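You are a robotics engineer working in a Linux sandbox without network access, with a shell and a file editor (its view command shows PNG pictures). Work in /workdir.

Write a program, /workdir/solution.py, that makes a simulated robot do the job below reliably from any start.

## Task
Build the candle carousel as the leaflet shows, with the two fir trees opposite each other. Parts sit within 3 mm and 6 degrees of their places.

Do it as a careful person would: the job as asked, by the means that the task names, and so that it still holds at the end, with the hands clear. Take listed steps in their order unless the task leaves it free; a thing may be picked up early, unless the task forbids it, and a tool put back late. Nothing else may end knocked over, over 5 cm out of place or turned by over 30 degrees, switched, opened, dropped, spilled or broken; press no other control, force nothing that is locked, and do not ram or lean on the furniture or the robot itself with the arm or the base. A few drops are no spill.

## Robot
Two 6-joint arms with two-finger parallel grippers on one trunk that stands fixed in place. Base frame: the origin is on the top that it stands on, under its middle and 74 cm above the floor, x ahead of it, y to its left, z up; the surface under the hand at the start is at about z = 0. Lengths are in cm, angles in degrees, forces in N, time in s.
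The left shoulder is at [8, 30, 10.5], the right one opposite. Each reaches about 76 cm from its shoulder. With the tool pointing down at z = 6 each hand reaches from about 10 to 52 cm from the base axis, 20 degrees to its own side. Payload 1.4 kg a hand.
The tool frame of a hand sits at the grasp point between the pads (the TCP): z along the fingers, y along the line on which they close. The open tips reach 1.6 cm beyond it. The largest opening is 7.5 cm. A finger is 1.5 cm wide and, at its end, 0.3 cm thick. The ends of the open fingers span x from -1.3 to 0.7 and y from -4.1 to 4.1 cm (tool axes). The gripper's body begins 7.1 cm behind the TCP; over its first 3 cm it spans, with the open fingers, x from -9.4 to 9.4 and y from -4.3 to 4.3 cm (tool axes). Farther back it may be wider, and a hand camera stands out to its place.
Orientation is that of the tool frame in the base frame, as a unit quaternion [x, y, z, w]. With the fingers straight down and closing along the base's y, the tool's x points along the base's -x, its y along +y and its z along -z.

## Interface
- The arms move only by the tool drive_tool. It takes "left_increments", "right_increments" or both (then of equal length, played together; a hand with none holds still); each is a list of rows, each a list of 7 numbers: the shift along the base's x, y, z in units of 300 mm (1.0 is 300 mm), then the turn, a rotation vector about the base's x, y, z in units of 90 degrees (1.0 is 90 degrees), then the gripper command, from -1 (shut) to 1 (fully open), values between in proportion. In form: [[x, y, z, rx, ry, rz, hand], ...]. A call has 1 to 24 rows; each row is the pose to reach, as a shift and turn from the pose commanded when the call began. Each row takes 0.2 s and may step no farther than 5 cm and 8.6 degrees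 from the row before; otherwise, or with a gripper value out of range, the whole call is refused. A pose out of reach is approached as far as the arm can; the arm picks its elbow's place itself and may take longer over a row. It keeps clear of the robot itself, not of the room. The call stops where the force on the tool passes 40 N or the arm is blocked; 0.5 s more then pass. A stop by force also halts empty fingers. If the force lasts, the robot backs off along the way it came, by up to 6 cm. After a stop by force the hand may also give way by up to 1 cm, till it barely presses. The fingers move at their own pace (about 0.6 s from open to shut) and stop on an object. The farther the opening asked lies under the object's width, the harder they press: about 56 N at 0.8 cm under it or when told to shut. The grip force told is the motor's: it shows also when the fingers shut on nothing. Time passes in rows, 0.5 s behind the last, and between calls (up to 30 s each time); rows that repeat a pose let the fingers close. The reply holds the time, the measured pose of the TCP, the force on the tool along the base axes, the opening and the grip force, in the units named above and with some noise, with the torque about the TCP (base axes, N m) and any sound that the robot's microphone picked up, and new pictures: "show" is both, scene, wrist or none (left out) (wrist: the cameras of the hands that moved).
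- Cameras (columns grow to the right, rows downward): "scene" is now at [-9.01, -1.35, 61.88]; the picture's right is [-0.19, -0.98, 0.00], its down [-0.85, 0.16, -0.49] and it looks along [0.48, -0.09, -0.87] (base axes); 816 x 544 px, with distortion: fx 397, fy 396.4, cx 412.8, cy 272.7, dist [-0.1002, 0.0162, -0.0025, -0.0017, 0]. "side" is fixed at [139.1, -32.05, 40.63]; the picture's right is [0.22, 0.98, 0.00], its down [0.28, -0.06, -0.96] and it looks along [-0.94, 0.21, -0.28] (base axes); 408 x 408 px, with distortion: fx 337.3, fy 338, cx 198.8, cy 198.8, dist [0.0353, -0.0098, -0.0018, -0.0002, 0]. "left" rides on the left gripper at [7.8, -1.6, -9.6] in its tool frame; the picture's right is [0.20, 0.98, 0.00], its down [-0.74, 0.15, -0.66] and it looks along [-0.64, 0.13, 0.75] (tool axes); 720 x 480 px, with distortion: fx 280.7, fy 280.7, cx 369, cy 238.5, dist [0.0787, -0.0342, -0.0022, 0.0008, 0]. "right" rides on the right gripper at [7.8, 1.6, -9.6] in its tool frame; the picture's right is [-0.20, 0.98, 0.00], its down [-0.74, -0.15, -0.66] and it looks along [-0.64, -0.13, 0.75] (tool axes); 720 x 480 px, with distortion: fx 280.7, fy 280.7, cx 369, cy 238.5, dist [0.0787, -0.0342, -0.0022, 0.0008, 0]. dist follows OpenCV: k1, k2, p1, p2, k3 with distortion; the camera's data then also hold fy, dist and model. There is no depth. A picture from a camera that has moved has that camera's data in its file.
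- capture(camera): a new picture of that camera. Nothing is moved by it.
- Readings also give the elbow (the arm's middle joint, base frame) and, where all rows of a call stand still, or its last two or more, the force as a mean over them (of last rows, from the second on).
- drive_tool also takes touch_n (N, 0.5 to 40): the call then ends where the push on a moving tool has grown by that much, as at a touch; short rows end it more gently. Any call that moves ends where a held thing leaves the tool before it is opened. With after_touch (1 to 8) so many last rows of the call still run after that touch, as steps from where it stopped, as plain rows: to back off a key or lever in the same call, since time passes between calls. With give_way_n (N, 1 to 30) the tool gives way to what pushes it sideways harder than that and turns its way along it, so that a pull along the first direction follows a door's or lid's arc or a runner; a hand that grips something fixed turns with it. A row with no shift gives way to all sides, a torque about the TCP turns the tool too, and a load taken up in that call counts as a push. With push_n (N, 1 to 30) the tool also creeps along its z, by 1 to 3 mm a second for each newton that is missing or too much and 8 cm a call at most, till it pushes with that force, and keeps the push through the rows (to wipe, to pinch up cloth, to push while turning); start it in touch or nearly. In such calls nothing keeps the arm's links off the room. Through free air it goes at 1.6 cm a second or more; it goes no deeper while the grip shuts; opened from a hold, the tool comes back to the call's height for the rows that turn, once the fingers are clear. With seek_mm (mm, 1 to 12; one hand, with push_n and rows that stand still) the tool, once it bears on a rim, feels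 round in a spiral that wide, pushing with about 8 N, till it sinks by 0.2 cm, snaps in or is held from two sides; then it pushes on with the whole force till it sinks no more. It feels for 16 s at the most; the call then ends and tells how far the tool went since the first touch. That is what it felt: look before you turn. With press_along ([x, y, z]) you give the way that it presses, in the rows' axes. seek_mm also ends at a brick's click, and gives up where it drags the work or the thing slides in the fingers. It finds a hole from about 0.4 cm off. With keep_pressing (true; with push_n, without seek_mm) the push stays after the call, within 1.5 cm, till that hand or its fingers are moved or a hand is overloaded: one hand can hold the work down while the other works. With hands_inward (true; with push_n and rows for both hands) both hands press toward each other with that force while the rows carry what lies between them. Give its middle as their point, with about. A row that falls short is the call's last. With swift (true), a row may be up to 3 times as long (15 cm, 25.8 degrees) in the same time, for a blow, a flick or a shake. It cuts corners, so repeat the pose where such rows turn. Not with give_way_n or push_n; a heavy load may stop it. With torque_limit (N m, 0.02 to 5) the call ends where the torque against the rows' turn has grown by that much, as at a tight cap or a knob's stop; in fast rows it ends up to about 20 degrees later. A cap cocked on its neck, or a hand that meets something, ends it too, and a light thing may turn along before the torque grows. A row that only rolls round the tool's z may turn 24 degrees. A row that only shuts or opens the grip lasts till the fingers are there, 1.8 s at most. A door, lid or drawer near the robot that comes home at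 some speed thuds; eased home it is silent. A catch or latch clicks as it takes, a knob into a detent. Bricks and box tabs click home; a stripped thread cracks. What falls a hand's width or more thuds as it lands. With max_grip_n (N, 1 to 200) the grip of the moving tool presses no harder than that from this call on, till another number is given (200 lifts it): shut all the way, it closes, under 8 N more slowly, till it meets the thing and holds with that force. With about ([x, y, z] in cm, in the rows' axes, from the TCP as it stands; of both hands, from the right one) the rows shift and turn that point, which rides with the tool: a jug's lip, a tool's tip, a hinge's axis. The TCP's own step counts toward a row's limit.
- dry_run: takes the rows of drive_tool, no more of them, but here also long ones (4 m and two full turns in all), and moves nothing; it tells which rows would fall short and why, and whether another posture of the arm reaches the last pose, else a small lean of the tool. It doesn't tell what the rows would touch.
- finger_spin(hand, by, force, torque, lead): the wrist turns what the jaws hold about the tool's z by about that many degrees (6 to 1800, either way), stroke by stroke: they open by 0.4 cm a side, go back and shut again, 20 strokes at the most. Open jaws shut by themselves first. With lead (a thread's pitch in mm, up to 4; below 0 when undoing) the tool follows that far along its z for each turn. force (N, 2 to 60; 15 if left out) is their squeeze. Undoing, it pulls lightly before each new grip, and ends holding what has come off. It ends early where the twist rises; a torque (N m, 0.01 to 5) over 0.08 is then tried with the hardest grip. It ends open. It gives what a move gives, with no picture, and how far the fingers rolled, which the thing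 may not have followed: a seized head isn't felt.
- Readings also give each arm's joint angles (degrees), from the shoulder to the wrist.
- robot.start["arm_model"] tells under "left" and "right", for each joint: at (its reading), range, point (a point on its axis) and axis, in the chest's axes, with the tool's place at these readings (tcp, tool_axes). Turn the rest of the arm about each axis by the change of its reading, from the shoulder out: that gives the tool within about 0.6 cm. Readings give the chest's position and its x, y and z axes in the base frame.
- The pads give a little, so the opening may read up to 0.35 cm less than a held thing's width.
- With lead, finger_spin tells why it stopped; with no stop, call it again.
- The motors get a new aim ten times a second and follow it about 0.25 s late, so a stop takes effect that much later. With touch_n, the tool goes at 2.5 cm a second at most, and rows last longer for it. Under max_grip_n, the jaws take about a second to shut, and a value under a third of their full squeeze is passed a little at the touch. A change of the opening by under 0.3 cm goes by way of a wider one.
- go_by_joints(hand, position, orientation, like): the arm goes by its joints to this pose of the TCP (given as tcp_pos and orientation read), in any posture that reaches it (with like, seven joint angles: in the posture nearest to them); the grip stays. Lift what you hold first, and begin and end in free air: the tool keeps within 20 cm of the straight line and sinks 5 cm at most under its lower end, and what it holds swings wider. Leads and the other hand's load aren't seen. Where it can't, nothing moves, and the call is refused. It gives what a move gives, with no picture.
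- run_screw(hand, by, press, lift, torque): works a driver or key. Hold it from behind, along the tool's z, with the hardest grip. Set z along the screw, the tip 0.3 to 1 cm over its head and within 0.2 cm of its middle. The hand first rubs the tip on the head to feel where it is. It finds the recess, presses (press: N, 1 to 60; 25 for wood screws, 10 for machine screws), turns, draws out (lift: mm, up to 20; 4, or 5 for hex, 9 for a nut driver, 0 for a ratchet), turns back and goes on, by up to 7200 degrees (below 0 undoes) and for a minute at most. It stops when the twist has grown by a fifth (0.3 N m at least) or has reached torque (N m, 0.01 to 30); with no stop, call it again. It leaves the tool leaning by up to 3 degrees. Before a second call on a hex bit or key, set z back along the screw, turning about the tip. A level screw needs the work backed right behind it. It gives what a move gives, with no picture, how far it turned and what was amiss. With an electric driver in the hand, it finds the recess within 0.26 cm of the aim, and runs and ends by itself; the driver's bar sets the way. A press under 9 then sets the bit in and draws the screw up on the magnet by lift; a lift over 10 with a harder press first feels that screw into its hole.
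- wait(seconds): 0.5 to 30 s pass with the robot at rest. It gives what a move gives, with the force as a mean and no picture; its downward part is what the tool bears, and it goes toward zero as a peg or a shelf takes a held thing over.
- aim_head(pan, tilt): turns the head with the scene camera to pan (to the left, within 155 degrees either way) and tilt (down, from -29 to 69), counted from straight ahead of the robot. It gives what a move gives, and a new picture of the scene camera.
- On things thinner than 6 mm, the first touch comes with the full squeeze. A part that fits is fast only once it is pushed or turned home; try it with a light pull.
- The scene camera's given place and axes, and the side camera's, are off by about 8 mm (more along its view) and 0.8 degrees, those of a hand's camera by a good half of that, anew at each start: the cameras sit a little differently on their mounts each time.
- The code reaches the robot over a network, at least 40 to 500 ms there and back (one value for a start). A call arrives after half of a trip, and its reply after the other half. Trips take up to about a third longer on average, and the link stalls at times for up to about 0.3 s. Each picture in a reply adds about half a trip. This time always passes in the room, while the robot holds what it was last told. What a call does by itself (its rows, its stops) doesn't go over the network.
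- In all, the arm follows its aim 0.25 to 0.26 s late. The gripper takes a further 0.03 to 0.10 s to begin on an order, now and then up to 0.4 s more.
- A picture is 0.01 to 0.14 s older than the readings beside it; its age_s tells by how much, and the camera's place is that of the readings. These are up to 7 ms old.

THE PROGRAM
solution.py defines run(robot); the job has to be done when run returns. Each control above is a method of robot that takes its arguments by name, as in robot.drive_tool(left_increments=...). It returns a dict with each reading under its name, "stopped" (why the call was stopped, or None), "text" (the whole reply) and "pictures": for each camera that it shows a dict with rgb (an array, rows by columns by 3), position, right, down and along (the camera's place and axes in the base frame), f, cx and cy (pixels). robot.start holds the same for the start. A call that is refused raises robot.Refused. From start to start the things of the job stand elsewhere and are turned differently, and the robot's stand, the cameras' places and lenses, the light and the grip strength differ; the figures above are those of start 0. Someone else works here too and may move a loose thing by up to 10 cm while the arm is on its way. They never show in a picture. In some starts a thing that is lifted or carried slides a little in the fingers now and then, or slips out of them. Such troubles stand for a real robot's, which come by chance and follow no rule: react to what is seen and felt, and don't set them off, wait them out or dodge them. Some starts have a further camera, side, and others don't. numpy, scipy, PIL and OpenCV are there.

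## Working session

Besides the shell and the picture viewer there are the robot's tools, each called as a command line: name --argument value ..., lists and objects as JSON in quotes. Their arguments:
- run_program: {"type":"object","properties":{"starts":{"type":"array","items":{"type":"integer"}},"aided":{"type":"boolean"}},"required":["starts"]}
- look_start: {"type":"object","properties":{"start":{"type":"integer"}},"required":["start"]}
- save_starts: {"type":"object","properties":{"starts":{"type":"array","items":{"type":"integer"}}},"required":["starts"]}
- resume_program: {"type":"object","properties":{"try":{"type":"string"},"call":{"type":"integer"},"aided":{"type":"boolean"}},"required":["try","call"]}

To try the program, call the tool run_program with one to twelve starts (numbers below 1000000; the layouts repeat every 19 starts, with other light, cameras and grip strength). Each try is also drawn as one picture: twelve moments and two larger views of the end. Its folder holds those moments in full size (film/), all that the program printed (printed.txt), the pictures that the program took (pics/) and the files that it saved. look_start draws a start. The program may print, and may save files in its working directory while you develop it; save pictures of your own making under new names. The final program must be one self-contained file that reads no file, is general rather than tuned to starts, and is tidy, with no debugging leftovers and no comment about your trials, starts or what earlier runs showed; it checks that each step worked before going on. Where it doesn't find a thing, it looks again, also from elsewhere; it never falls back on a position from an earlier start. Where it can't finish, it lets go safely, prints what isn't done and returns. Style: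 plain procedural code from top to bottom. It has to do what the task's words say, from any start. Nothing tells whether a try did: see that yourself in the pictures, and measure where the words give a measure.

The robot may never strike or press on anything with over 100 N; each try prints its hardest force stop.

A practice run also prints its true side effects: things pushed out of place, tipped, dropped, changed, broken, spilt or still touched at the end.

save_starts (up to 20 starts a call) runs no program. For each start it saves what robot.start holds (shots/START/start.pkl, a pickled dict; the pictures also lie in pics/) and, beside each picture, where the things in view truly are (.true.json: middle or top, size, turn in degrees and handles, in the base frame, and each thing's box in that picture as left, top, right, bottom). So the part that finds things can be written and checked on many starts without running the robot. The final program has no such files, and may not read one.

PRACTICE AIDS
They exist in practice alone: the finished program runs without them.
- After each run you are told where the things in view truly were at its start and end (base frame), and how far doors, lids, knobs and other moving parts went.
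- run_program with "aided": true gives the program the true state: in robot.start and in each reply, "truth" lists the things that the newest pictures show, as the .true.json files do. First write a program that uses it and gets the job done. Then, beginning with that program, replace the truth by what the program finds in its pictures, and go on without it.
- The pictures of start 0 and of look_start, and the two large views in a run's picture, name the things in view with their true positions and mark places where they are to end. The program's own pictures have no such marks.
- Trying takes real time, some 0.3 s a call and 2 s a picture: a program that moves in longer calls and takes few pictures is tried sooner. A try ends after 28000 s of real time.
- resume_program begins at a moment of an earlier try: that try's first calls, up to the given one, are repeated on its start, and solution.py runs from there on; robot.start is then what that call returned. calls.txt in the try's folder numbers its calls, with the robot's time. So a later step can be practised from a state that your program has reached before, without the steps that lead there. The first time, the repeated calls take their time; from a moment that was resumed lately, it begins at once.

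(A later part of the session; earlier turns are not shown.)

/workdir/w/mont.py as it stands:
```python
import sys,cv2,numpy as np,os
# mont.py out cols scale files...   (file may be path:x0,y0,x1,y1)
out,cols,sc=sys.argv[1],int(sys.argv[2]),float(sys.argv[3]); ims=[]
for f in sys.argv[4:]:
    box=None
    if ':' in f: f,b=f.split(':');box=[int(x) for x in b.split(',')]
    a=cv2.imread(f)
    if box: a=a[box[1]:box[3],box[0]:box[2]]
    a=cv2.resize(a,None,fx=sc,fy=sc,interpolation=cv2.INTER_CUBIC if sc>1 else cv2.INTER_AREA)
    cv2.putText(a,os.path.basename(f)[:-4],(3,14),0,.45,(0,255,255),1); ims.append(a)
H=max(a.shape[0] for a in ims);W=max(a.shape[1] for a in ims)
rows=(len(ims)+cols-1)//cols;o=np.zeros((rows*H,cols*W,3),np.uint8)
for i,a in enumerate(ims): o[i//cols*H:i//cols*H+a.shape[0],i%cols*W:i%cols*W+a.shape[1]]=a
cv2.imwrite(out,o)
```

run_program --starts '[2000,2001,2002,2003,2004,2005,2006,2007,2008,2009,2010,2011]'

```text
start 2000: the program ran to its end; ended at 1351 s after 892 calls; force stops 0; side effects: none; picture: runs/031_start2000/film.png
truly, at the start (base frame, cm): carousel base middle [41.0, -9.9, 2.8], turned 135.0 degrees; carousel turntable middle [23.3, -2.8, 9.3], turned 135.0 degrees; wooden fir tree middle [35.4, 7.1, 3.5], turned 135.0 degrees; wooden snowman middle [27.6, 14.8, 3.4], turned 135.0 degrees; wooden fir tree middle [31.5, 11.0, 3.5], turned 135.0 degrees; wooden toadstool middle [23.7, 18.7, 2.8], turned 135.0 degrees; red candle middle [40.7, 12.4, 4.2], turned 135.0 degrees; red candle middle [36.8, 16.3, 4.2], turned 135.0 degrees; red candle middle [32.9, 20.2, 4.2], turned 135.0 degrees; red candle middle [29.0, 24.0, 4.2], turned 135.0 degrees; carousel pillar middle [15.6, 2.8, 7.9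], turned 135.0 degrees; carousel pillar middle [11.3, 7.1, 7.9], turned 135.0 degrees; carousel crossbar middle [24.4, 8.8, 1.3], turned 135.0 degrees; carousel hub middle [59.0, -7.4, 3.2], turned 135.0 degrees; carousel vane middle [72.5, -25.8, 2.5], turned -135.0 degrees; carousel vane middle [67.5, -20.9, 2.5], turned -135.0 degrees
truly, at the end (base frame, cm): carousel base middle [40.7, -10.3, 2.8], turned 134.0 degrees; carousel turntable middle [40.7, -10.3, 11.7], turned 109.0 degrees; wooden fir tree middle [43.5, -11.6, 8.4], turned -99.0 degrees; wooden snowman middle [42.0, -7.5, 8.2], turned -46.0 degrees; wooden fir tree middle [37.9, -8.9, 8.4], turned 126.0 degrees; wooden toadstool middle [39.3, -13.0, 7.7], turned 163.0 degrees; red candle middle [40.6, -17.9, 6.6], turned 102.0 degrees; red candle middle [33.1, -10.1, 6.6], turned 102.0 degrees; red candle middle [40.9, -2.7, 6.6], turned 111.0 degrees; red candle middle [48.3, -10.5, 6.6], turned 33.0 degrees; carousel pillar middle [45.4, -15.2, 10.3], turned 92.0 degrees; carousel pillar middle [36.0, -5.4, 10.3], turned 150.0 degrees; carousel crossbar middle [40.7, -10.3, 16.6], turned 134.0 degrees; carousel hub middle [40.7, -10.2, 21.0], turned 130.0 degrees; carousel vane middle [38.4, -16.6, 21.4], turned -110.0 degrees; carousel vane middle [34.0, -11.4, 21.4], turned -170.0 degrees
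The carousel is built.

start 2001: the program ran to its end; ended at 1740 s after 915 calls; force stops 0; side effects: none; picture: runs/031_start2001/film.png
truly, at the start (base frame, cm): carousel base middle [41.0, -9.9, 2.8], turned 135.0 degrees; carousel turntable middle [23.3, -2.8, 9.3], turned 135.0 degrees; wooden fir tree middle [35.4, 7.1, 3.5], turned 135.0 degrees; wooden snowman middle [27.6, 14.8, 3.4], turned 135.0 degrees; wooden fir tree middle [31.5, 11.0, 3.5], turned 135.0 degrees; wooden toadstool middle [23.7, 18.7, 2.8], turned 135.0 degrees; red candle middle [40.7, 12.4, 4.2], turned 135.0 degrees; red candle middle [36.8, 16.3, 4.2], turned 135.0 degrees; red candle middle [32.9, 20.2, 4.2], turned 135.0 degrees; red candle middle [29.0, 24.0, 4.2], turned 135.0 degrees; carousel pillar middle [15.6, 2.8, 7.9], turned 135.0 degrees; carousel pillar middle [11.3, 7.1, 7.9], turned 135.0 degrees; carousel crossbar middle [24.4, 8.8, 1.3], turned 135.0 degrees; carousel hub middle [59.0, -7.4, 3.2], turned 135.0 degrees; carousel vane middle [72.5, -25.8, 2.5], turned -135.0 degrees; carousel vane middle [67.5, -20.9, 2.5], turned -135.0 degrees
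truly, at the end (base frame, cm): carousel base middle [40.5, -9.7, 2.8], turned 134.0 degrees; carousel turntable middle [40.5, -9.8, 11.7], turned 63.0 degrees; wooden fir tree middle [43.5, -8.8, 8.4], turned -54.0 degrees; wooden snowman middle [39.5, -6.8, 8.3], turned 133.0 degrees; wooden fir tree middle [37.6, -10.7, 8.4], turned 108.0 degrees; wooden toadstool middle [41.5, -12.7, 7.7], turned -139.0 degrees; red candle middle [40.4, -17.3, 6.6], turned 103.0 degrees; red candle middle [32.9, -9.6, 6.6], turned 103.0 degrees; red candle middle [40.6, -2.1, 6.6], turned 111.0 degrees; red candle middle [48.1, -9.8, 6.6], turned 20.0 degrees; carousel pillar middle [45.2, -14.6, 10.3], turned 95.0 degrees; carousel pillar middle [35.8, -4.8, 10.3], turned 160.0 degrees; carousel crossbar middle [40.5, -9.8, 16.6], turned 134.0 degrees; carousel hub middle [40.5, -9.9, 21.0], turned 132.0 degrees; carousel vane middle [38.5, -16.3, 21.3], turned -108.0 degrees; carousel vane middle [33.9, -11.3, 21.4], turned -168.0 degrees
The carousel is built.

start 2002: the program ran to its end; ended at 2554 s after 1740 calls; force stops 0; side effects: none; picture: runs/031_start2002/film.png
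truly, at the start (base frame, cm): carousel base middle [41.0, -9.9, 2.8], turned 135.0 degrees; carousel turntable middle [23.3, -2.8, 9.3], turned 135.0 degrees; wooden fir tree middle [35.4, 7.1, 3.5], turned 135.0 degrees; wooden snowman middle [27.6, 14.8, 3.4], turned 135.0 degrees; wooden fir tree middle [31.5, 11.0, 3.5], turned 135.0 degrees; wooden toadstool middle [23.7, 18.7, 2.8], turned 135.0 degrees; red candle middle [40.7, 12.4, 4.2], turned 135.0 degrees; red candle middle [36.8, 16.3, 4.2], turned 135.0 degrees; red candle middle [32.9, 20.2, 4.2], turned 135.0 degrees; red candle middle [29.0, 24.0, 4.2], turned 135.0 degrees; carousel pillar middle [15.6, 2.8, 7.9], turned 135.0 degrees; carousel pillar middle [11.3, 7.1, 7.9], turned 135.0 degrees; carousel crossbar middle [24.4, 8.8, 1.3], turned 135.0 degrees; carousel hub middle [59.0, -7.4, 3.2], turned 135.0 degrees; carousel vane middle [72.5, -25.8, 2.5], turned -135.0 degrees; carousel vane middle [67.5, -20.9, 2.5], turned -135.0 degrees
truly, at the end (base frame, cm): carousel base middle [40.3, -10.2, 2.8], turned 134.0 degrees; carousel turntable middle [40.3, -10.1, 11.7], turned 76.0 degrees; wooden fir tree middle [41.9, -12.8, 8.4], turned -130.0 degrees; wooden snowman middle [37.7, -11.8, 8.3], turned 101.0 degrees; wooden fir tree middle [35.9, -10.3, 6.4], turned 148.0 degrees; wooden toadstool middle [47.6, -6.3, 4.3], turned 16.0 degrees; red candle middle [40.2, -17.8, 6.6], turned 102.0 degrees; red candle middle [32.7, -10.1, 6.6], turned 103.0 degrees; red candle middle [40.5, -2.4, 6.6], turned 109.0 degrees; red candle middle [47.9, -10.4, 6.6], turned 31.0 degrees; carousel pillar middle [45.0, -15.1, 10.3], turned 90.0 degrees; carousel pillar middle [35.6, -5.3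, 10.3], turned 162.0 degrees; carousel crossbar middle [40.3, -10.1, 16.6], turned 134.0 degrees; carousel hub middle [43.9, -4.2, 6.9], turned -1.0 degrees; carousel vane middle [70.5, -26.9, 2.5], turned -141.0 degrees; carousel vane middle [50.6, -4.1, 5.5], turned -3.0 degrees
Trying again: the fingers did not close on the hub
Trying again: the vane does not go in
Trying again: the vane does not go in
Trying again: the vane does not go in
Trying again: the vane does not go in
Trying again: the vane does not go in
Trying again: the vane does not go in
Trying again: the vane does not go in
Not finished: no vane could be set in
Not set in: vane

start 2003: the program ran to its end; ended at 1676 s after 1065 calls; force stops 0; side effects: none; picture: runs/031_start2003/film.png
truly, at the start (base frame, cm): carousel base middle [41.0, -9.9, 2.8], turned 135.0 degrees; carousel turntable middle [23.3, -2.8, 9.3], turned 135.0 degrees; wooden fir tree middle [35.4, 7.1, 3.5], turned 135.0 degrees; wooden snowman middle [27.6, 14.8, 3.4], turned 135.0 degrees; wooden fir tree middle [31.5, 11.0, 3.5], turned 135.0 degrees; wooden toadstool middle [23.7, 18.7, 2.8], turned 135.0 degrees; red candle middle [40.7, 12.4, 4.2], turned 135.0 degrees; red candle middle [36.8, 16.3, 4.2], turned 135.0 degrees; red candle middle [32.9, 20.2, 4.2], turned 135.0 degrees; red candle middle [29.0, 24.0, 4.2], turned 135.0 degrees; carousel pillar middle [15.6, 2.8, 7.9], turned 135.0 degrees; carousel pillar middle [11.3, 7.1, 7.9], turned 135.0 degrees; carousel crossbar middle [24.4, 8.8, 1.3], turned 135.0 degrees; carousel hub middle [59.0, -7.4, 3.2], turned 135.0 degrees; carousel vane middle [72.5, -25.8, 2.5], turned -135.0 degrees; carousel vane middle [67.5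, -20.9, 2.5], turned -135.0 degrees
truly, at the end (base frame, cm): carousel base middle [40.8, -10.0, 2.8], turned 134.0 degrees; carousel turntable middle [40.8, -9.9, 11.7], turned 72.0 degrees; wooden fir tree middle [42.2, -12.7, 8.4], turned -140.0 degrees; wooden snowman middle [43.5, -8.5, 8.2], turned -83.0 degrees; wooden fir tree middle [39.3, -7.2, 8.4], turned 36.0 degrees; wooden toadstool middle [38.0, -11.3, 7.7], turned 124.0 degrees; red candle middle [40.6, -17.5, 6.6], turned 103.0 degrees; red candle middle [33.1, -9.8, 6.6], turned 103.0 degrees; red candle middle [40.9, -2.3, 6.6], turned 111.0 degrees; red candle middle [48.4, -10.1, 6.6], turned 31.0 degrees; carousel pillar middle [45.5, -14.9, 10.3], turned 94.0 degrees; carousel pillar middle [36.0, -5.1, 10.3], turned 162.0 degrees; carousel crossbar middle [40.7, -9.9, 16.6], turned 134.0 degrees; carousel hub middle [40.8, -9.9, 21.0], turned -169.0 degrees; carousel vane middle [38.6, -16.3, 21.4], turned -109.0 degrees; carousel vane middle [34.1, -11.2, 21.4], turned -169.0 degrees
Trying again: the left arm was stopped: out of reach
Trying again: the fingers did not close on the hub
The carousel is built.

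start 2004: the program ran to its end; ended at 1421 s after 904 calls; force stops 0; side effects: none; picture: runs/031_start2004/film.png
truly, at the start (base frame, cm): carousel base middle [41.0, -9.9, 2.8], turned 135.0 degrees; carousel turntable middle [23.3, -2.8, 9.3], turned 135.0 degrees; wooden fir tree middle [35.4, 7.1, 3.5], turned 135.0 degrees; wooden snowman middle [27.6, 14.8, 3.4], turned 135.0 degrees; wooden fir tree middle [31.5, 11.0, 3.5], turned 135.0 degrees; wooden toadstool middle [23.7, 18.7, 2.8], turned 135.0 degrees; red candle middle [40.7, 12.4, 4.2], turned 135.0 degrees; red candle middle [36.8, 16.3, 4.2], turned 135.0 degrees; red candle middle [32.9, 20.2, 4.2], turned 135.0 degrees; red candle middle [29.0, 24.0, 4.2], turned 135.0 degrees; carousel pillar middle [15.6, 2.8, 7.9], turned 135.0 degrees; carousel pillar middle [11.3, 7.1, 7.9], turned 135.0 degrees; carousel crossbar middle [24.4, 8.8, 1.3], turned 135.0 degrees; carousel hub middle [59.0, -7.4, 3.2], turned 135.0 degrees; carousel vane middle [72.5, -25.8, 2.5], turned -135.0 degrees; carousel vane middle [67.5, -20.9, 2.5], turned -135.0 degrees
truly, at the end (base frame, cm): carousel base middle [40.5, -9.9, 2.8], turned 134.0 degrees; carousel turntable middle [40.5, -9.9, 11.7], turned 73.0 degrees; wooden fir tree middle [42.0, -12.6, 8.4], turned -137.0 degrees; wooden snowman middle [43.2, -8.4, 8.2], turned -83.0 degrees; wooden fir tree middle [39.0, -7.1, 8.4], turned 98.0 degrees; wooden toadstool middle [37.8, -11.3, 7.7], turned 124.0 degrees; red candle middle [40.4, -17.5, 6.6], turned 101.0 degrees; red candle middle [32.9, -9.8, 6.6], turned 104.0 degrees; red candle middle [40.6, -2.3, 6.6], turned 112.0 degrees; red candle middle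 [48.1, -10.0, 6.6], turned 94.0 degrees; carousel pillar middle [45.2, -14.8, 10.3], turned 94.0 degrees; carousel pillar middle [35.8, -5.0, 10.3], turned 163.0 degrees; carousel crossbar middle [40.5, -9.9, 16.6], turned 134.0 degrees; carousel hub middle [40.6, -9.8, 21.0], turned -168.0 degrees; carousel vane middle [38.5, -16.3, 21.4], turned -108.0 degrees; carousel vane middle [34.0, -11.3, 21.4], turned -168.0 degrees
The carousel is built.

start 2005: the program ran to its end; ended at 2117 s after 1384 calls; force stops 0; side effects: none; picture: runs/031_start2005/film.png
truly, at the start (base frame, cm): carousel base middle [41.0, -9.9, 2.8], turned 135.0 degrees; carousel turntable middle [23.3, -2.8, 9.3], turned 135.0 degrees; wooden fir tree middle [35.4, 7.1, 3.5], turned 135.0 degrees; wooden snowman middle [27.6, 14.8, 3.4], turned 135.0 degrees; wooden fir tree middle [31.5, 11.0, 3.5], turned 135.0 degrees; wooden toadstool middle [23.7, 18.7, 2.8], turned 135.0 degrees; red candle middle [40.7, 12.4, 4.2], turned 135.0 degrees; red candle middle [36.8, 16.3, 4.2], turned 135.0 degrees; red candle middle [32.9, 20.2, 4.2], turned 135.0 degrees; red candle middle [29.0, 24.0, 4.2], turned 135.0 degrees; carousel pillar middle [15.6, 2.8, 7.9], turned 135.0 degrees; carousel pillar middle [11.3, 7.1, 7.9], turned 135.0 degrees; carousel crossbar middle [24.4, 8.8, 1.3], turned 135.0 degrees; carousel hub middle [59.0, -7.4, 3.2], turned 135.0 degrees; carousel vane middle [72.5, -25.8, 2.5], turned -135.0 degrees; carousel vane middle [67.5, -20.9, 2.5], turned -135.0 degrees
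truly, at the end (base frame, cm): carousel base middle [40.8, -10.2, 2.8], turned 134.0 degrees; carousel turntable middle [40.9, -10.0, 11.7], turned 112.0 degrees; wooden fir tree middle [43.7, -11.3, 8.4], turned -133.0 degrees; wooden snowman middle [38.0, -5.2, 5.4], turned 136.0 degrees; wooden fir tree middle [38.0, -8.9, 8.4], turned 133.0 degrees; wooden toadstool middle [39.6, -12.9, 7.8], turned 166.0 degrees; red candle middle [40.7, -17.8, 6.6], turned 103.0 degrees; red candle middle [33.3, -10.0, 6.6], turned 103.0 degrees; red candle middle [41.1, -2.4, 6.6], turned 117.0 degrees; red candle middle [48.5, -10.4, 6.6], turned 45.0 degrees; carousel pillar middle [45.6, -15.0, 10.3], turned 93.0 degrees; carousel pillar middle [36.2, -5.2, 10.3], turned 164.0 degrees; carousel crossbar middle [41.0, -9.9, 16.6], turned 134.0 degrees; carousel hub middle [45.1, -4.2, 6.7], turned -103.0 degrees; carousel vane middle [71.0, -26.8, 2.5], turned -140.0 degrees; carousel vane middle [43.8, -9.8, 10.4], turned -104.0 degrees
Trying again: out of the left arm's reach
Trying again: the vane does not go in
Trying again: the vane does not go in
Trying again: the vane does not go in
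Trying again: the vane does not go in
Trying again: out of the right arm's reach
Trying again: out of the right arm's reach
Trying again: out of the right arm's reach
Not finished: no vane could be set in
Not set in: vane

start 2006: the program ran to its end; ended at 1446 s after 979 calls; force stops 0; side effects: none; picture: runs/031_start2006/film.png
truly, at the start (base frame, cm): carousel base middle [41.0, -9.9, 2.8], turned 135.0 degrees; carousel turntable middle [23.3, -2.8, 9.3], turned 135.0 degrees; wooden fir tree middle [35.4, 7.1, 3.5], turned 135.0 degrees; wooden snowman middle [27.6, 14.8, 3.4], turned 135.0 degrees; wooden fir tree middle [31.5, 11.0, 3.5], turned 135.0 degrees; wooden toadstool middle [23.7, 18.7, 2.8], turned 135.0 degrees; red candle middle [40.7, 12.4, 4.2], turned 135.0 degrees; red candle middle [36.8, 16.3, 4.2], turned 135.0 degrees; red candle middle [32.9, 20.2, 4.2], turned 135.0 degrees; red candle middle [29.0, 24.0, 4.2], turned 135.0 degrees; carousel pillar middle [15.6, 2.8, 7.9], turned 135.0 degrees; carousel pillar middle [11.3, 7.1, 7.9], turned 135.0 degrees; carousel crossbar middle [24.4, 8.8, 1.3], turned 135.0 degrees; carousel hub middle [59.0, -7.4, 3.2], turned 135.0 degrees; carousel vane middle [72.5, -25.8, 2.5], turned -135.0 degrees; carousel vane middle [67.5, -20.9, 2.5], turned -135.0 degrees
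truly, at the end (base frame, cm): carousel base middle [40.2, -9.9, 2.8], turned 134.0 degrees; carousel turntable middle [40.3, -9.9, 11.7], turned 80.0 degrees; wooden fir tree middle [42.8, -8.1, 8.4], turned -74.0 degrees; wooden snowman middle [38.4, -7.4, 8.2], turned 163.0 degrees; wooden fir tree middle [37.7, -11.7, 8.4], turned 124.0 degrees; wooden toadstool middle [42.0, -12.5, 7.7], turned 176.0 degrees; red candle middle [40.1, -17.5, 6.6], turned 103.0 degrees; red candle middle [32.6, -9.8, 6.6], turned 105.0 degrees; red candle middle [40.4, -2.3, 6.6], turned 111.0 degrees; red candle middle [47.9, -10.1, 6.6], turned 32.0 degrees; carousel pillar middle [44.9, -14.8, 10.3], turned 94.0 degrees; carousel pillar middle [35.5, -5.0, 10.3], turned 160.0 degrees; carousel crossbar middle [40.2, -9.9, 16.6], turned 134.0 degrees; carousel hub middle [40.3, -9.9, 21.0], turned -167.0 degrees; carousel vane middle [38.3, -16.3, 21.4], turned -107.0 degrees; carousel vane middle [33.7, -11.3, 21.4], turned -167.0 degrees
Trying again: the left arm was stopped: stopped in row 7 (left hand): the held thing left the tool; the commanded pose is now the measured one
The carousel is built.

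start 2007: the program ran to its end; ended at 1349 s after 914 calls; force stops 0; side effects: none; picture: runs/031_start2007/film.png
truly, at the start (base frame, cm): carousel base middle [41.0, -9.9, 2.8], turned 135.0 degrees; carousel turntable middle [23.3, -2.8, 9.3], turned 135.0 degrees; wooden fir tree middle [35.4, 7.1, 3.5], turned 135.0 degrees; wooden snowman middle [27.6, 14.8, 3.4], turned 135.0 degrees; wooden fir tree middle [31.5, 11.0, 3.5], turned 135.0 degrees; wooden toadstool middle [23.7, 18.7, 2.8], turned 135.0 degrees; red candle middle [40.7, 12.4, 4.2], turned 135.0 degrees; red candle middle [36.8, 16.3, 4.2], turned 135.0 degrees; red candle middle [32.9, 20.2, 4.2], turned 135.0 degrees; red candle middle [29.0, 24.0, 4.2], turned 135.0 degrees; carousel pillar middle [15.6, 2.8, 7.9], turned 135.0 degrees; carousel pillar middle [11.3, 7.1, 7.9], turned 135.0 degrees; carousel crossbar middle [24.4, 8.8, 1.3], turned 135.0 degrees; carousel hub middle [59.0, -7.4, 3.2], turned 135.0 degrees; carousel vane middle [72.5, -25.8, 2.5], turned -135.0 degrees; carousel vane middle [67.5, -20.9, 2.5], turned -135.0 degrees
truly, at the end (base frame, cm): carousel base middle [40.6, -10.0, 2.8], turned 134.0 degrees; carousel turntable middle [40.6, -9.9, 11.7], turned 42.0 degrees; wooden fir tree middle [40.4, -13.0, 8.4], turned 156.0 degrees; wooden snowman middle [43.7, -10.1, 8.3], turned -112.0 degrees; wooden fir tree middle [40.8, -6.9, 8.4], turned 6.0 degrees; wooden toadstool middle [37.5, -9.8, 7.7], turned 94.0 degrees; red candle middle [40.5, -17.5, 6.6], turned 103.0 degrees; red candle middle [33.0, -9.8, 6.6], turned 104.0 degrees; red candle middle [40.8, -2.4, 6.6], turned 111.0 degrees; red candle middle [48.2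, -10.1, 6.6], turned 32.0 degrees; carousel pillar middle [45.3, -14.9, 10.3], turned 95.0 degrees; carousel pillar middle [35.9, -5.1, 10.3], turned 162.0 degrees; carousel crossbar middle [40.6, -10.0, 16.6], turned 134.0 degrees; carousel hub middle [40.6, -9.9, 21.1], turned -169.0 degrees; carousel vane middle [38.4, -16.3, 21.4], turned -109.0 degrees; carousel vane middle [33.9, -11.2, 21.4], turned -169.0 degrees
The carousel is built.

start 2008: the program ran to its end; ended at 2033 s after 1077 calls; force stops 0; side effects: none; picture: runs/031_start2008/film.png
truly, at the start (base frame, cm): carousel base middle [41.0, -9.9, 2.8], turned 135.0 degrees; carousel turntable middle [23.3, -2.8, 9.3], turned 135.0 degrees; wooden fir tree middle [35.4, 7.1, 3.5], turned 135.0 degrees; wooden snowman middle [27.6, 14.8, 3.4], turned 135.0 degrees; wooden fir tree middle [31.5, 11.0, 3.5], turned 135.0 degrees; wooden toadstool middle [23.7, 18.7, 2.8], turned 135.0 degrees; red candle middle [40.7, 12.4, 4.2], turned 135.0 degrees; red candle middle [36.8, 16.3, 4.2], turned 135.0 degrees; red candle middle [32.9, 20.2, 4.2], turned 135.0 degrees; red candle middle [29.0, 24.0, 4.2], turned 135.0 degrees; carousel pillar middle [15.6, 2.8, 7.9], turned 135.0 degrees; carousel pillar middle [11.3, 7.1, 7.9], turned 135.0 degrees; carousel crossbar middle [24.4, 8.8, 1.3], turned 135.0 degrees; carousel hub middle [59.0, -7.4, 3.2], turned 135.0 degrees; carousel vane middle [72.5, -25.8, 2.5], turned -135.0 degrees; carousel vane middle [67.5, -20.9, 2.5], turned -135.0 degrees
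truly, at the end (base frame, cm): carousel base middle [40.4, -9.9, 2.8], turned 134.0 degrees; carousel turntable middle [40.4, -9.8, 11.7], turned 68.0 degrees; wooden fir tree middle [41.5, -12.7, 8.4], turned -142.0 degrees; wooden snowman middle [42.0, -10.4, 8.3], turned -100.0 degrees; wooden fir tree middle [39.2, -7.0, 8.4], turned 81.0 degrees; wooden toadstool middle [37.5, -11.0, 7.7], turned 125.0 degrees; red candle middle [40.3, -17.5, 6.6], turned 103.0 degrees; red candle middle [32.8, -9.8, 6.6], turned 107.0 degrees; red candle middle [40.5, -2.3, 6.6], turned 114.0 degrees; red candle middle [48.0, -10.0, 6.6], turned 34.0 degrees; carousel pillar middle [45.1, -14.8, 10.3], turned 94.0 degrees; carousel pillar middle [35.6, -5.0, 10.3], turned 162.0 degrees; carousel crossbar middle [40.4, -9.8, 16.6], turned 134.0 degrees; carousel hub middle [46.2, -4.7, 6.8], turned -100.0 degrees; carousel vane middle [70.8, -26.2, 2.5], turned -141.0 degrees; carousel vane middle [45.0, -10.1, 10.7], turned -105.0 degrees
Trying again: the fingers did not close on the hub
Trying again: the vane does not go in
Trying again: the vane does not go in
Trying again: out of the right arm's reach
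Trying again: out of the right arm's reach
Trying again: out of the right arm's reach
Trying again: out of the right arm's reach
Trying again: out of the right arm's reach
Not finished: no vane could be set in
Not set in: vane

start 2009: the program ran to its end; ended at 1481 s after 900 calls; force stops 0; side effects: none; picture: runs/031_start2009/film.png
truly, at the start (base frame, cm): carousel base middle [41.0, -9.9, 2.8], turned 135.0 degrees; carousel turntable middle [23.3, -2.8, 9.3], turned 135.0 degrees; wooden fir tree middle [35.4, 7.1, 3.5], turned 135.0 degrees; wooden snowman middle [27.6, 14.8, 3.4], turned 135.0 degrees; wooden fir tree middle [31.5, 11.0, 3.5], turned 135.0 degrees; wooden toadstool middle [23.7, 18.7, 2.8], turned 135.0 degrees; red candle middle [40.7, 12.4, 4.2], turned 135.0 degrees; red candle middle [36.8, 16.3, 4.2], turned 135.0 degrees; red candle middle [32.9, 20.2, 4.2], turned 135.0 degrees; red candle middle [29.0, 24.0, 4.2], turned 135.0 degrees; carousel pillar middle [15.6, 2.8, 7.9], turned 135.0 degrees; carousel pillar middle [11.3, 7.1, 7.9], turned 135.0 degrees; carousel crossbar middle [24.4, 8.8, 1.3], turned 135.0 degrees; carousel hub middle [59.0, -7.4, 3.2], turned 135.0 degrees; carousel vane middle [72.5, -25.8, 2.5], turned -135.0 degrees; carousel vane middle [67.5, -20.9, 2.5], turned -135.0 degrees
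truly, at the end (base frame, cm): carousel base middle [40.4, -10.1, 2.8], turned 133.0 degrees; carousel turntable middle [40.4, -10.2, 11.7], turned 80.0 degrees; wooden fir tree middle [42.2, -12.7, 8.4], turned -127.0 degrees; wooden snowman middle [42.9, -8.4, 8.3], turned -76.0 degrees; wooden fir tree middle [38.6, -7.6, 8.4], turned 93.0 degrees; wooden toadstool middle [37.8, -11.9, 7.7], turned 134.0 degrees; red candle middle [40.2, -17.7, 6.6], turned 102.0 degrees; red candle middle [32.8, -9.9, 6.6], turned 103.0 degrees; red candle middle [40.6, -2.5, 6.6], turned 112.0 degrees; red candle middle [48.0, -10.4, 6.6], turned 32.0 degrees; carousel pillar middle [45.1, -15.1, 10.3], turned 93.0 degrees; carousel pillar middle [35.7, -5.2, 10.3], turned 159.0 degrees; carousel crossbar middle [40.4, -10.2, 16.6], turned 133.0 degrees; carousel hub middle [40.3, -10.2, 21.1], turned 130.0 degrees; carousel vane middle [38.0, -16.6, 21.4], turned -110.0 degrees; carousel vane middle [33.6, -11.4, 21.4], turned -170.0 degrees
Trying again: the left arm was stopped: stopped in row 8 (left hand): the held thing left the tool; the commanded pose is now the measured one
Trying again: the left arm was stopped: stopped in row 3 (left hand): the held thing left the tool; the commanded pose is now the measured one
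The carousel is built.

start 2010: the program ran to its end; ended at 1395 s after 918 calls; force stops 0; side effects: none; picture: runs/031_start2010/film.png
truly, at the start (base frame, cm): carousel base middle [41.0, -9.9, 2.8], turned 135.0 degrees; carousel turntable middle [23.3, -2.8, 9.3], turned 135.0 degrees; wooden fir tree middle [35.4, 7.1, 3.5], turned 135.0 degrees; wooden snowman middle [27.6, 14.8, 3.4], turned 135.0 degrees; wooden fir tree middle [31.5, 11.0, 3.5], turned 135.0 degrees; wooden toadstool middle [23.7, 18.7, 2.8], turned 135.0 degrees; red candle middle [40.7, 12.4, 4.2], turned 135.0 degrees; red candle middle [36.8, 16.3, 4.2], turned 135.0 degrees; red candle middle [32.9, 20.2, 4.2], turned 135.0 degrees; red candle middle [29.0, 24.0, 4.2], turned 135.0 degrees; carousel pillar middle [15.6, 2.8, 7.9], turned 135.0 degrees; carousel pillar middle [11.3, 7.1, 7.9], turned 135.0 degrees; carousel crossbar middle [24.4, 8.8, 1.3], turned 135.0 degrees; carousel hub middle [59.0, -7.4, 3.2], turned 135.0 degrees; carousel vane middle [72.5, -25.8, 2.5], turned -135.0 degrees; carousel vane middle [67.5, -20.9, 2.5], turned -135.0 degrees
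truly, at the end (base frame, cm): carousel base middle [40.4, -10.1, 2.8], turned 134.0 degrees; carousel turntable middle [40.4, -10.0, 11.7], turned 34.0 degrees; wooden fir tree middle [39.8, -13.1, 8.4], turned -177.0 degrees; wooden snowman middle [43.5, -10.7, 8.2], turned -122.0 degrees; wooden fir tree middle [41.0, -7.0, 8.4], turned 47.0 degrees; wooden toadstool middle [37.4, -9.4, 7.7], turned 87.0 degrees; red candle middle [40.2, -17.7, 6.6], turned 102.0 degrees; red candle middle [32.8, -9.9, 6.6], turned 102.0 degrees; red candle middle [40.6, -2.4, 6.6], turned 110.0 degrees; red candle middle [48.0, -10.3, 6.6], turned 31.0 degrees; carousel pillar middle [45.1, -15.0, 10.3], turned 93.0 degrees; carousel pillar middle [35.7, -5.1, 10.3], turned 164.0 degrees; carousel crossbar middle [40.4, -10.0, 16.6], turned 134.0 degrees; carousel hub middle [40.5, -10.0, 21.0], turned -167.0 degrees; carousel vane middle [38.5, -16.5, 21.4], turned -107.0 degrees; carousel vane middle [33.9, -11.5, 21.4], turned -167.0 degrees
The carousel is built.

start 2011: the program ran to its end; ended at 1699 s after 843 calls; force stops 0; side effects: none; picture: runs/031_start2011/film.png
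truly, at the start (base frame, cm): carousel base middle [41.0, -9.9, 2.8], turned 135.0 degrees; carousel turntable middle [23.3, -2.8, 9.3], turned 135.0 degrees; wooden fir tree middle [35.4, 7.1, 3.5], turned 135.0 degrees; wooden snowman middle [27.6, 14.8, 3.4], turned 135.0 degrees; wooden fir tree middle [31.5, 11.0, 3.5], turned 135.0 degrees; wooden toadstool middle [23.7, 18.7, 2.8], turned 135.0 degrees; red candle middle [40.7, 12.4, 4.2], turned 135.0 degrees; red candle middle [36.8, 16.3, 4.2], turned 135.0 degrees; red candle middle [32.9, 20.2, 4.2], turned 135.0 degrees; red candle middle [29.0, 24.0, 4.2], turned 135.0 degrees; carousel pillar middle [15.6, 2.8, 7.9], turned 135.0 degrees; carousel pillar middle [11.3, 7.1, 7.9], turned 135.0 degrees; carousel crossbar middle [24.4, 8.8, 1.3], turned 135.0 degrees; carousel hub middle [59.0, -7.4, 3.2], turned 135.0 degrees; carousel vane middle [72.5, -25.8, 2.5], turned -135.0 degrees; carousel vane middle [67.5, -20.9, 2.5], turned -135.0 degrees
truly, at the end (base frame, cm): carousel base middle [41.4, -11.0, 2.8], turned 134.0 degrees; carousel turntable middle [41.1, -10.7, 11.6], turned 176.0 degrees; wooden fir tree middle [43.6, -8.8, 8.4], turned 45.0 degrees; wooden snowman middle [39.2, -8.5, 8.1], turned 90.0 degrees; wooden fir tree middle [38.9, -12.9, 8.4], turned 141.0 degrees; wooden toadstool middle [43.3, -13.2, 7.9], turned -132.0 degrees; red candle middle [41.3, -18.6, 6.6], turned 103.0 degrees; red candle middle [33.9, -10.9, 6.6], turned 104.0 degrees; red candle middle [41.6, -3.4, 6.6], turned 111.0 degrees; red candle middle [49.1, -11.2, 6.6], turned 57.0 degrees; carousel pillar middle [45.9, -15.7, 10.3], turned 95.0 degrees; carousel pillar middle [36.5, -5.9,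 10.3], turned 162.0 degrees; carousel crossbar middle [41.0, -10.6, 16.7], turned 134.0 degrees; carousel hub middle [40.7, -10.4, 21.0], turned -104.0 degrees; carousel vane middle [72.4, -27.3, 2.4], turned -139.0 degrees; carousel vane middle [67.5, -22.3, 2.4], turned -140.0 degrees
Trying again: the vane has tipped in the fingers
Trying again: something gives way to the hand
Trying again: something gives way to the hand
Trying again: something gives way to the hand
Trying again: something gives way to the hand
Trying again: something gives way to the hand
Trying again: something gives way to the hand
Trying again: something gives way to the hand
Not finished: no vane could be set in
Not set in: vane, vane, vane
```

```bash
cd /workdir; sed -n '10p;40p;70p;100p;130p' /tmp/mon.txt; pkill -f mon.sh; for d in runs/031_*; do echo $d $(stat -c '%w' $d/film.png | cut -c12-19) $(grep -c SITS $d/log.txt) $(grep -c 'NOT SITT' $d/log.txt); done; for k in 2002 2005 2008 2011 2003; do echo == $k; grep 'PLAN vane\|SITS vane\|TROUBLE\|CRASH\|SWUNG hub\|STOPPED\|TURNED hub\|SLID ' runs/031_start$k/log.txt | sed 's/  */ /g; s/true sway.*//; s/; the commanded pose is now the measured one//' | cut -c1-150 | awk '/TROUBLE/{n++} n<3' | tail -11; done
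```

```text
runs/031_start2000 13:38:05 19 0
runs/031_start2001 13:46:52 19 0
runs/031_start2002 14:44:06 18 0
runs/031_start2003 13:50:15 19 0
runs/031_start2004 13:39:02 19 0
runs/031_start2005 14:14:34 18 0
runs/031_start2006 13:41:28 19 0
runs/031_start2007 13:37:52 19 0
runs/031_start2008 14:00:45 18 0
runs/031_start2009 13:42:20 19 0
runs/031_start2010 13:39:02 19 0
runs/031_start2011 13:41:41 16 0
== 2002
[706] SWUNG hub left -53 [-0.35 -0.77] 
[726] SITS vane b0.13 z0.03 a3.6 t 1085.0 real 3263
[728] PLAN vane [61.2 -8.7] right pitch 48 turn 0 at 2.0 put 0 room 0.71 seat [38.3 -6.8]
[748] SWUNG hub left -62 [-0.43 -0.17] 
[767] SITS vane b0.16 z0.04 a3.8 t 1151.7 real 3535
[769] PLAN vane [ 66. -13.8] right pitch 48 turn 0 at 2.0 put 0 room 0.71 seat [38.1 -7.2]
[787] SWUNG hub left -62 [-0.43 0.15] 
[807] SITS vane b0.14 z0.06 a3.7 t 1219.5 real 3820
[809] PLAN vane [ 70.8 -18.9] right pitch 48 turn 0 at 2.0 put 0 room 0.71 seat [38.3 -6.9]
[831] TROUBLE Trying again: the fingers did not close on the hub ['hold_hub', '<lambda>', 'swing_round', 'close_on']
[951] TROUBLE Trying again: the vane does not go in ['fill_a_seat', 'recover', 'set_in']
== 2005
[669] SWUNG hub left -53 [-0.55 -0.48] 
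[692] SITS vane b0.10 z0.08 a3.6 t 1104.2 real 3251
[694] PLAN vane [61.4 -7.4] right pitch 48 turn 0 at 2.0 put 0 room 0.71 seat [38.7 -5.6]
[715] SWUNG hub left -63 [-0.68 -0.2 ] 
[737] SITS vane b0.11 z0.04 a3.5 t 1175.9 real 3547
[739] PLAN vane [ 66.3 -12.4] right pitch 48 turn 0 at 2.0 put 0 room 0.71 seat [38.6 -5.8]
[759] SWUNG hub left -64 [-0.38 0.23] 
[778] SITS vane b0.12 z0.06 a3.3 t 1245.8 real 3822
[780] PLAN vane [ 71.1 -17.4] right pitch 48 turn 0 at 2.0 put 0 room 0.71 seat [38.6 -5.8]
[794] TROUBLE Trying again: out of the left arm's reach ['settle', 'slide', '<lambda>', 'follow']
[913] TROUBLE Trying again: the vane does not go in ['fill_a_seat', 'recover', 'set_in']
== 2008
[670] SWUNG hub left -52 [-0.77 -0.52] 
[691] SITS vane b0.12 z0.04 a3.4 t 1313.6 real 3550
[693] PLAN vane [61.6 -8.9] right pitch 48 turn 0 at 2.0 put 0 room 0.71 seat [38.5 -7.3]
[711] SWUNG hub left -62 [-0.47 -0.31] 
[733] SITS vane b0.15 z0.04 a3.7 t 1396.1 real 3852
[735] PLAN vane [ 66.4 -13.9] right pitch 48 turn 0 at 2.0 put 0 room 0.71 seat [38.6 -7.6]
[752] SWUNG hub left -64 [-0.38 -0.12] 
[771] SITS vane b0.10 z0.06 a3.4 t 1477.5 real 4140
[773] PLAN vane [ 71.3 -18.9] right pitch 50 turn 0 at 2.0 put 0 room 0.63 seat [38.5 -7.4]
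[795] TROUBLE Trying again: the fingers did not close on the hub ['hold_hub', '<lambda>', 'swing_round', 'close_on']
[923] TROUBLE Trying again: the vane does not go in ['fill_a_seat', 'recover', 'set_in']
== 2011
[578] PLAN vane [ 61.1 -27.4] right pitch 48 turn 0 at 2.0 put 0 room 0.71 seat [ 43.1 -11.4]
[595] SWUNG hub left -60 [ 0.23 -0.05] 
[615] SITS vane b0.06 z0.07 a3.5 t 1274.7 real 3220
[653] SLID [ 61.01 -27.45 1.12] [38.91 -2.15 0.7 ] 134.4 [36.89 -4.37 0.7 ] 
[653] PLAN vane [ 61. -27.4] right pitch 48 turn 0 at 2.0 put 0 room 0.71 seat [38.3 -5.9]
[674] SWUNG hub left -52 [-0.47 -0.48] 
[699] SITS vane b0.06 z0.12 a3.1 t 1444.3 real 3762
[701] PLAN vane [61.6 -7.3] right pitch 48 turn 0 at 2.0 put 0 room 0.71 seat [38.5 -5.9]
[723] SWUNG hub left -61 [-0.56 -0.18] 
[726] TROUBLE Trying again: the vane has tipped in the fingers ['carry_out', 'set_in', 'insert', 'line_up']
[759] TROUBLE Trying again: something gives way to the hand ['set_in', 'insert', 'line_up', 'look_at_seat']
== 2003
[923] SITS vane b0.08 z0.05 a3.6 t 1427.2 real 4317
[925] PLAN vane [ 66. -12.2] right pitch 48 turn 0 at 2.0 put 0 room 0.71 seat [38.1 -5.5]
[943] SWUNG hub left -64 [-0.03 0.25] 
[968] SITS vane b0.10 z0.06 a3.2 t 1503.0 real 4572
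[970] PLAN vane [ 70.8 -17.2] right pitch 48 turn 0 at 2.0 put 0 room 0.71 seat [38.1 -5.5]
[987] SWUNG hub left -62 [0.25 0.4 ] 
[1013] SITS vane b0.03 z0.07 a3.4 t 1582.8 real 4795
[1031] STOPPED drive_tool stopped in row 3 (right hand): the arm was blocked ['stops so far: 1', 'stopped in row 3 (right hand): the arm was blocked; 
[1037] SLID [43.03 -6.94 0.7 ] [43.03 -6.94 0.7 ] 134.4 [40.96 -9.2 0.7 ] 
[1050] SWUNG hub right 0 [0.18 0.06] 
[1063] TURNED hub 0 -1 
```

```bash
cd /workdir; s(){ awk -v a=$2 -v b=$3 '{n=$1; gsub(/[\[\]]/,"",n); if(n+0>=a && n+0<=b) print}' runs/031_start$1/log.txt | grep -v '^\[[0-9]*\] check\|CHECKP' | sed 's/  */ /g; s/true sway.*//; s/\[ /[/g' | cut -c1-150; }; echo 2002; s 2002 818 838; echo 2005; s 2005 786 800; echo 2008; s 2008 782 800; echo 2000; grep 'PLAN vane' runs/031_start2000/log.txt | tail -1; ls runs/031_start2002/v8[23]* | tr '\n' ' ' | sed 's/runs.031_start2002.//g'
```

```text
2002
[819] look take_hold right found 192 of 365 moved [-0.16 -0.01 0.04 -0.31 0.2 -0.28] rest [-0.27 -0.01 0.31 -0.51 0.49 -0.53]
[819] take_hold vane[-0.09 0.11 0. ]0.2 s0.43/206
[820] shut right 1.1 41.2
[822] look look_at_load right found 229 of 360 moved [0.08 -0.02 0.01 0.26 -0.28 -0.15] rest [-0.18 -0.03 0.28 -0.22 0.2 -0.65]
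[822] look_at_load vane[-0.33 -0. 0.02]1.7 s0.61/184
[822] lifted b0.20 z2.13 a1.8
[824] look look_at left found 88 of 548 moved [0. 0. 0. 0. 0. 0.] rest [0.2 -0.01 -0.05 0.09 0.02 0.19]
[824] look_at turnt[-0.03 -0.02 0. ]5.1 s0.00/0 hub[-0.01 -0.01 0. ]4.7 s0.16/41
[825] look look_at left found 114 of 543 moved [0. 0. 0. 0. 0. 0.] rest [0.2 -0.01 -0.05 0.09 0.02 0.19]
[825] look_at turnt[0.05 0.03 -0. ]3.3 s0.00/0 hub[-0.01 0.05 -0. ]2.1 s0.19/72
[828] look swing_round left found 143 of 811 moved [0. 0. 0. 0. 0. 0.] rest [0.2 -0.01 -0.05 0.09 0.02 0.19]
[828] swing_round turnt[-0.01 0.02 -0.01]3.7 s0.02/3 hub[-0.02 -0.12 -0.01]5.4 s0.15/83
[831] shut left 0.0 38.7
[831] TROUBLE Trying again: the fingers did not close on the hub ['hold_hub', '<lambda>', 'swing_round', 'close_on']
[834] pitches (48, 48) upright at 46.2
2005
[788] look take_hold right found 208 of 374 moved [-0.13 0.12 0.06 -0.47 0.68 -0. ] rest [-0.29 0.09 0.32 -0.52 0.62 -0.42]
[788] take_hold vane[-0.16 0.14 0. ]0.8 s0.44/192
[789] shut right 1.11 39.6
[791] look look_at_load right found 231 of 361 moved [-0. -0.17 0.01 0.26 -0.34 -0.25] rest [-0.28 -0.08 0.3 -0.24 0.27 -0.65]
[791] look_at_load vane[-0.39 0. 0.1 ]2.3 s0.63/182
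[791] lifted b0.32 z2.27 a3.0
[793] look look_at left found 108 of 612 moved [0. 0. 0. 0. 0. 0.] rest [0.2 -0.02 -0.03 0.07 0.13 -0.08]
[793] look_at turnt[-0.01 -0.01 0.01]1.1 s0.00/0 hub[0.02 0.05 0.01]2.4 s0.14/58
[794] look look_at left found 104 of 590 moved [0. 0. 0. 0. 0. 0.] rest [0.2 -0.02 -0.03 0.07 0.13 -0.08]
[794] look_at turnt[0.04 0.04 0. ]3.6 s0.00/0 hub[0.03 -0.02 0. ]1.5 s0.10/66
[794] TROUBLE Trying again: out of the left arm's reach ['settle', 'slide', '<lambda>', 'follow']
[795] pitches (np.float64(43.5), np.float64(46.5)) upright at 44.8
2008
[784] look take_hold right found 203 of 376 moved [0.03 -0.01 -0.01 0.02 -0.01 -0.18] rest [-0.27 -0.01 0.29 -0.33 0.47 -0.78]
[784] take_hold vane[-0.01 -0.05 0. ]0.0 s0.43/212
[785] shut right 1.08 40.8
[787] look look_at_load right found 240 of 368 moved [0.16 -0.06 0.04 0.05 -0.09 0. ] rest [-0.11 -0.07 0.31 -0.28 0.39 -0.76]
[787] look_at_load vane[-0.42 -0.02 0.13]2.5 s0.63/198
[787] lifted b0.34 z1.53 a2.3
[789] look look_at left found 118 of 591 moved [0. 0. 0. 0. 0. 0.] rest [0.02 0.02 -0. 0.06 0. 0.07]
[789] look_at turnt[0.02 -0.02 0.01]3.9 s0.00/0 hub[-0.02 -0.01 0.01]3.7 s0.22/48
[790] look look_at left found 81 of 538 moved [0. 0. 0. 0. 0. 0.] rest [0.02 0.02 -0. 0.06 0. 0.07]
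[790] look_at turnt[-0.01 -0.01 0. ]1.3 s0.00/0 hub[0.05 0.02 0. ]2.2 s0.13/37
[793] look swing_round left found 135 of 616 moved [0. 0. 0. 0. 0. 0.] rest [0.02 0.02 -0. 0.06 0. 0.07]
[793] swing_round turnt[0.01 -0.01 -0.01]1.9 s0.21/5 hub[0.04 0.02 -0.01]2.5 s0.25/93
[795] shut left 0.02 21.3
[795] TROUBLE Trying again: the fingers did not close on the hub ['hold_hub', '<lambda>', 'swing_round', 'close_on']
[798] pitches (np.float64(47.0), np.float64(47.0)) upright at 47.7
2000
[800] PLAN vane [ 69.6 -17.9] right pitch 48 turn 0 at 2.0 put 0 room 0.71 seat [36.8 -6.4]
v822r.jpg v824l.jpg v825l.jpg v828l.jpg 
```

```bash
cd /workdir; s(){ awk -v a=$2 -v b=$3 '{n=$1; gsub(/[\[\]]/,"",n); if(n+0>=a && n+0<=b) print}' runs/031_start$1/log.txt | grep -v 'CHECKP' | sed 's/  */ /g; s/true sway.*//; s/\[ /[/g' | cut -c1-150; }; s 2002 803 816; grep -h LEAVE runs/031_start200[0258]/log.txt | cut -c1-32 | tr '\n' ' '; ls runs/031_start2002/pics | grep -v json | tail -n +1 | awk -F_ '$1>=800 && $1<=832' | tr '\n' ' '; python3 w/mont.py w/a.png 2 0.45 runs/031_start2002/v807l.jpg runs/031_start2002/v807r.jpg runs/031_start2002/v824l.jpg runs/031_start2002/v828l.jpg runs/031_start2005/v793l.jpg runs/031_start2008/v789l.jpg; sed -n 800,832p runs/031_start2002/calls.txt | cut -c1-70 | tr '\n' ';'
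```

```text
[807] look sits left found 431 of 798 moved [0.02 0.06 -0.03 -0.12 -0.01 0.14] rest [0.2 -0.01 -0.05 0.09 0.02 0.19]
[807] look sits right found 541 of 860 moved [0.05 -0.04 0. 0.08 -0.01 0.06] rest [0.18 -0.03 -0.05 0.06 0.04 0.2 ]
[807] sits hub[0. -0. -0.01]0.6 s0.58/148 vane[-0.09 0.07 0.01]2.5 s0.68/218
[807] SITS vane b0.14 z0.06 a3.7 t 1219.5 real 3820
[807] LEAVE [0.23 0.38] 
[809] PLAN vane [70.8 -18.9] right pitch 48 turn 0 at 2.0 put 0 room 0.71 seat [38.3 -6.9]
[811] check [(np.float64(0.55), 241, 'base'), (np.float64(0.67), 38, 'vane')]
[812] look look_at right found 113 of 214 moved [0.15 -0.02 0.11 0.56 0.11 0.21] rest [0.15 -0.03 0.1 0.55 0.12 0.21]
[812] look_at vane[-0.05 -0.16 0. ]3.7 s0.63/88
[814] look look_at right found 205 of 369 moved [-0.11 -0.03 0.2 -0.16 -0.06 -0.31] rest [-0.01 -0.05 0.24 0.22 0.05 -0.17]
[814] look_at vane[-0.26 -0.12 0. ]0.3 s0.44/180
[816] look take_hold right found 193 of 366 moved [-0.1 0.04 0.09 -0.4 0.22 -0.09] rest [-0.11 -0.01 0.29 -0.19 0.28 -0.25]
[816] take_hold vane[-0.2 0.17 0. ]1.5 s0.42/212
[105] LEAVE [18.03  2.68] true s [161] LEAVE [18.06  2.72] true s [229] LEAVE [18.07  2.72] true s [587] LEAVE [-0.01  0.14] true s [633] LEAVE [ 0.03 -0.02] true s [712] LEAVE [0.07 0.09] true swa [757] LEAVE [0.12 0.33] true swa [798] LEAVE [0.1  0.27] true swa [840] LEAVE [0.09 0.02] true swa [886] LEAVE [-0.07 -0.1 ] true s [67] LEAVE [18.1   2.42] true sw [144] LEAVE [18.1   2.49] true s [196] LEAVE [18.1  2.5] true swa [610] LEAVE [ 0.05 -0.01] true s [650] LEAVE [-0.12  0.11] true s [726] LEAVE [0.04 0.24] true swa [767] LEAVE [-0.15 -0.05] true s [807] LEAVE [0.23 0.38] true swa [104] LEAVE [18.01  2.77] true s [155] LEAVE [18.03  2.82] true s [207] LEAVE [18.05  2.84] true s [570] LEAVE [0.05 0.13] true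 swa [612] LEAVE [0.08 0.17] true swa [692] LEAVE [0.07 0.22] true swa [737] LEAVE [0.02 0.16] true swa [778] LEAVE [0.21 0.29] true swa [100] LEAVE [18.06  2.51] true s [155] LEAVE [18.07  2.55] true s [214] LEAVE [18.1   2.58] true s [566] LEAVE [ 0.07 -0.06] true s [612] LEAVE [ 0.05 -0.04] true s [691] LEAVE [-0.13 -0.08] true s [733] LEAVE [-0.02 -0.22] true s [771] LEAVE [0.09 0.14] true swa 800_left.png 801_right.png 805_scene.png 806_right.png 808_right.png 810_right.png 813_right.png 815_left.png 818_left.png 823_left.png 824_right.png 828_left.png 829_right.png 800 1211.4 s drive_tool;801 1211.5 s capture;802 1211.6 s capture;803 1216.1 s drive_tool;804 1217.9 s drive_tool;805 1219.5 s drive_tool;806 1219.6 s capture;807 1219.8 s capture;808 1222.7 s drive_tool;809 1224.3 s drive_tool;810 1230.0 s drive_tool;811 1230.1 s capture;812 1230.3 s capture;813 1232.2 s drive_tool;814 1232.3 s capture;815 1234.4 s drive_tool;816 1234.5 s capture;817 1235.7 s drive_tool;818 1236.5 s drive_tool;819 1236.6 s capture;820 1238.6 s drive_tool;821 1239.8 s drive_tool;822 1239.9 s capture;823 1243.9 s drive_tool;824 1244.0 s capture;825 1246.0 s capture;826 1249.5 s drive_tool;827 1250.3 s drive_tool;828 1250.4 s capture;829 1252.4 s drive_tool;830 1253.2 s drive_tool;831 1255.2 s drive_tool;832 1256.4 s drive_tool;
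```

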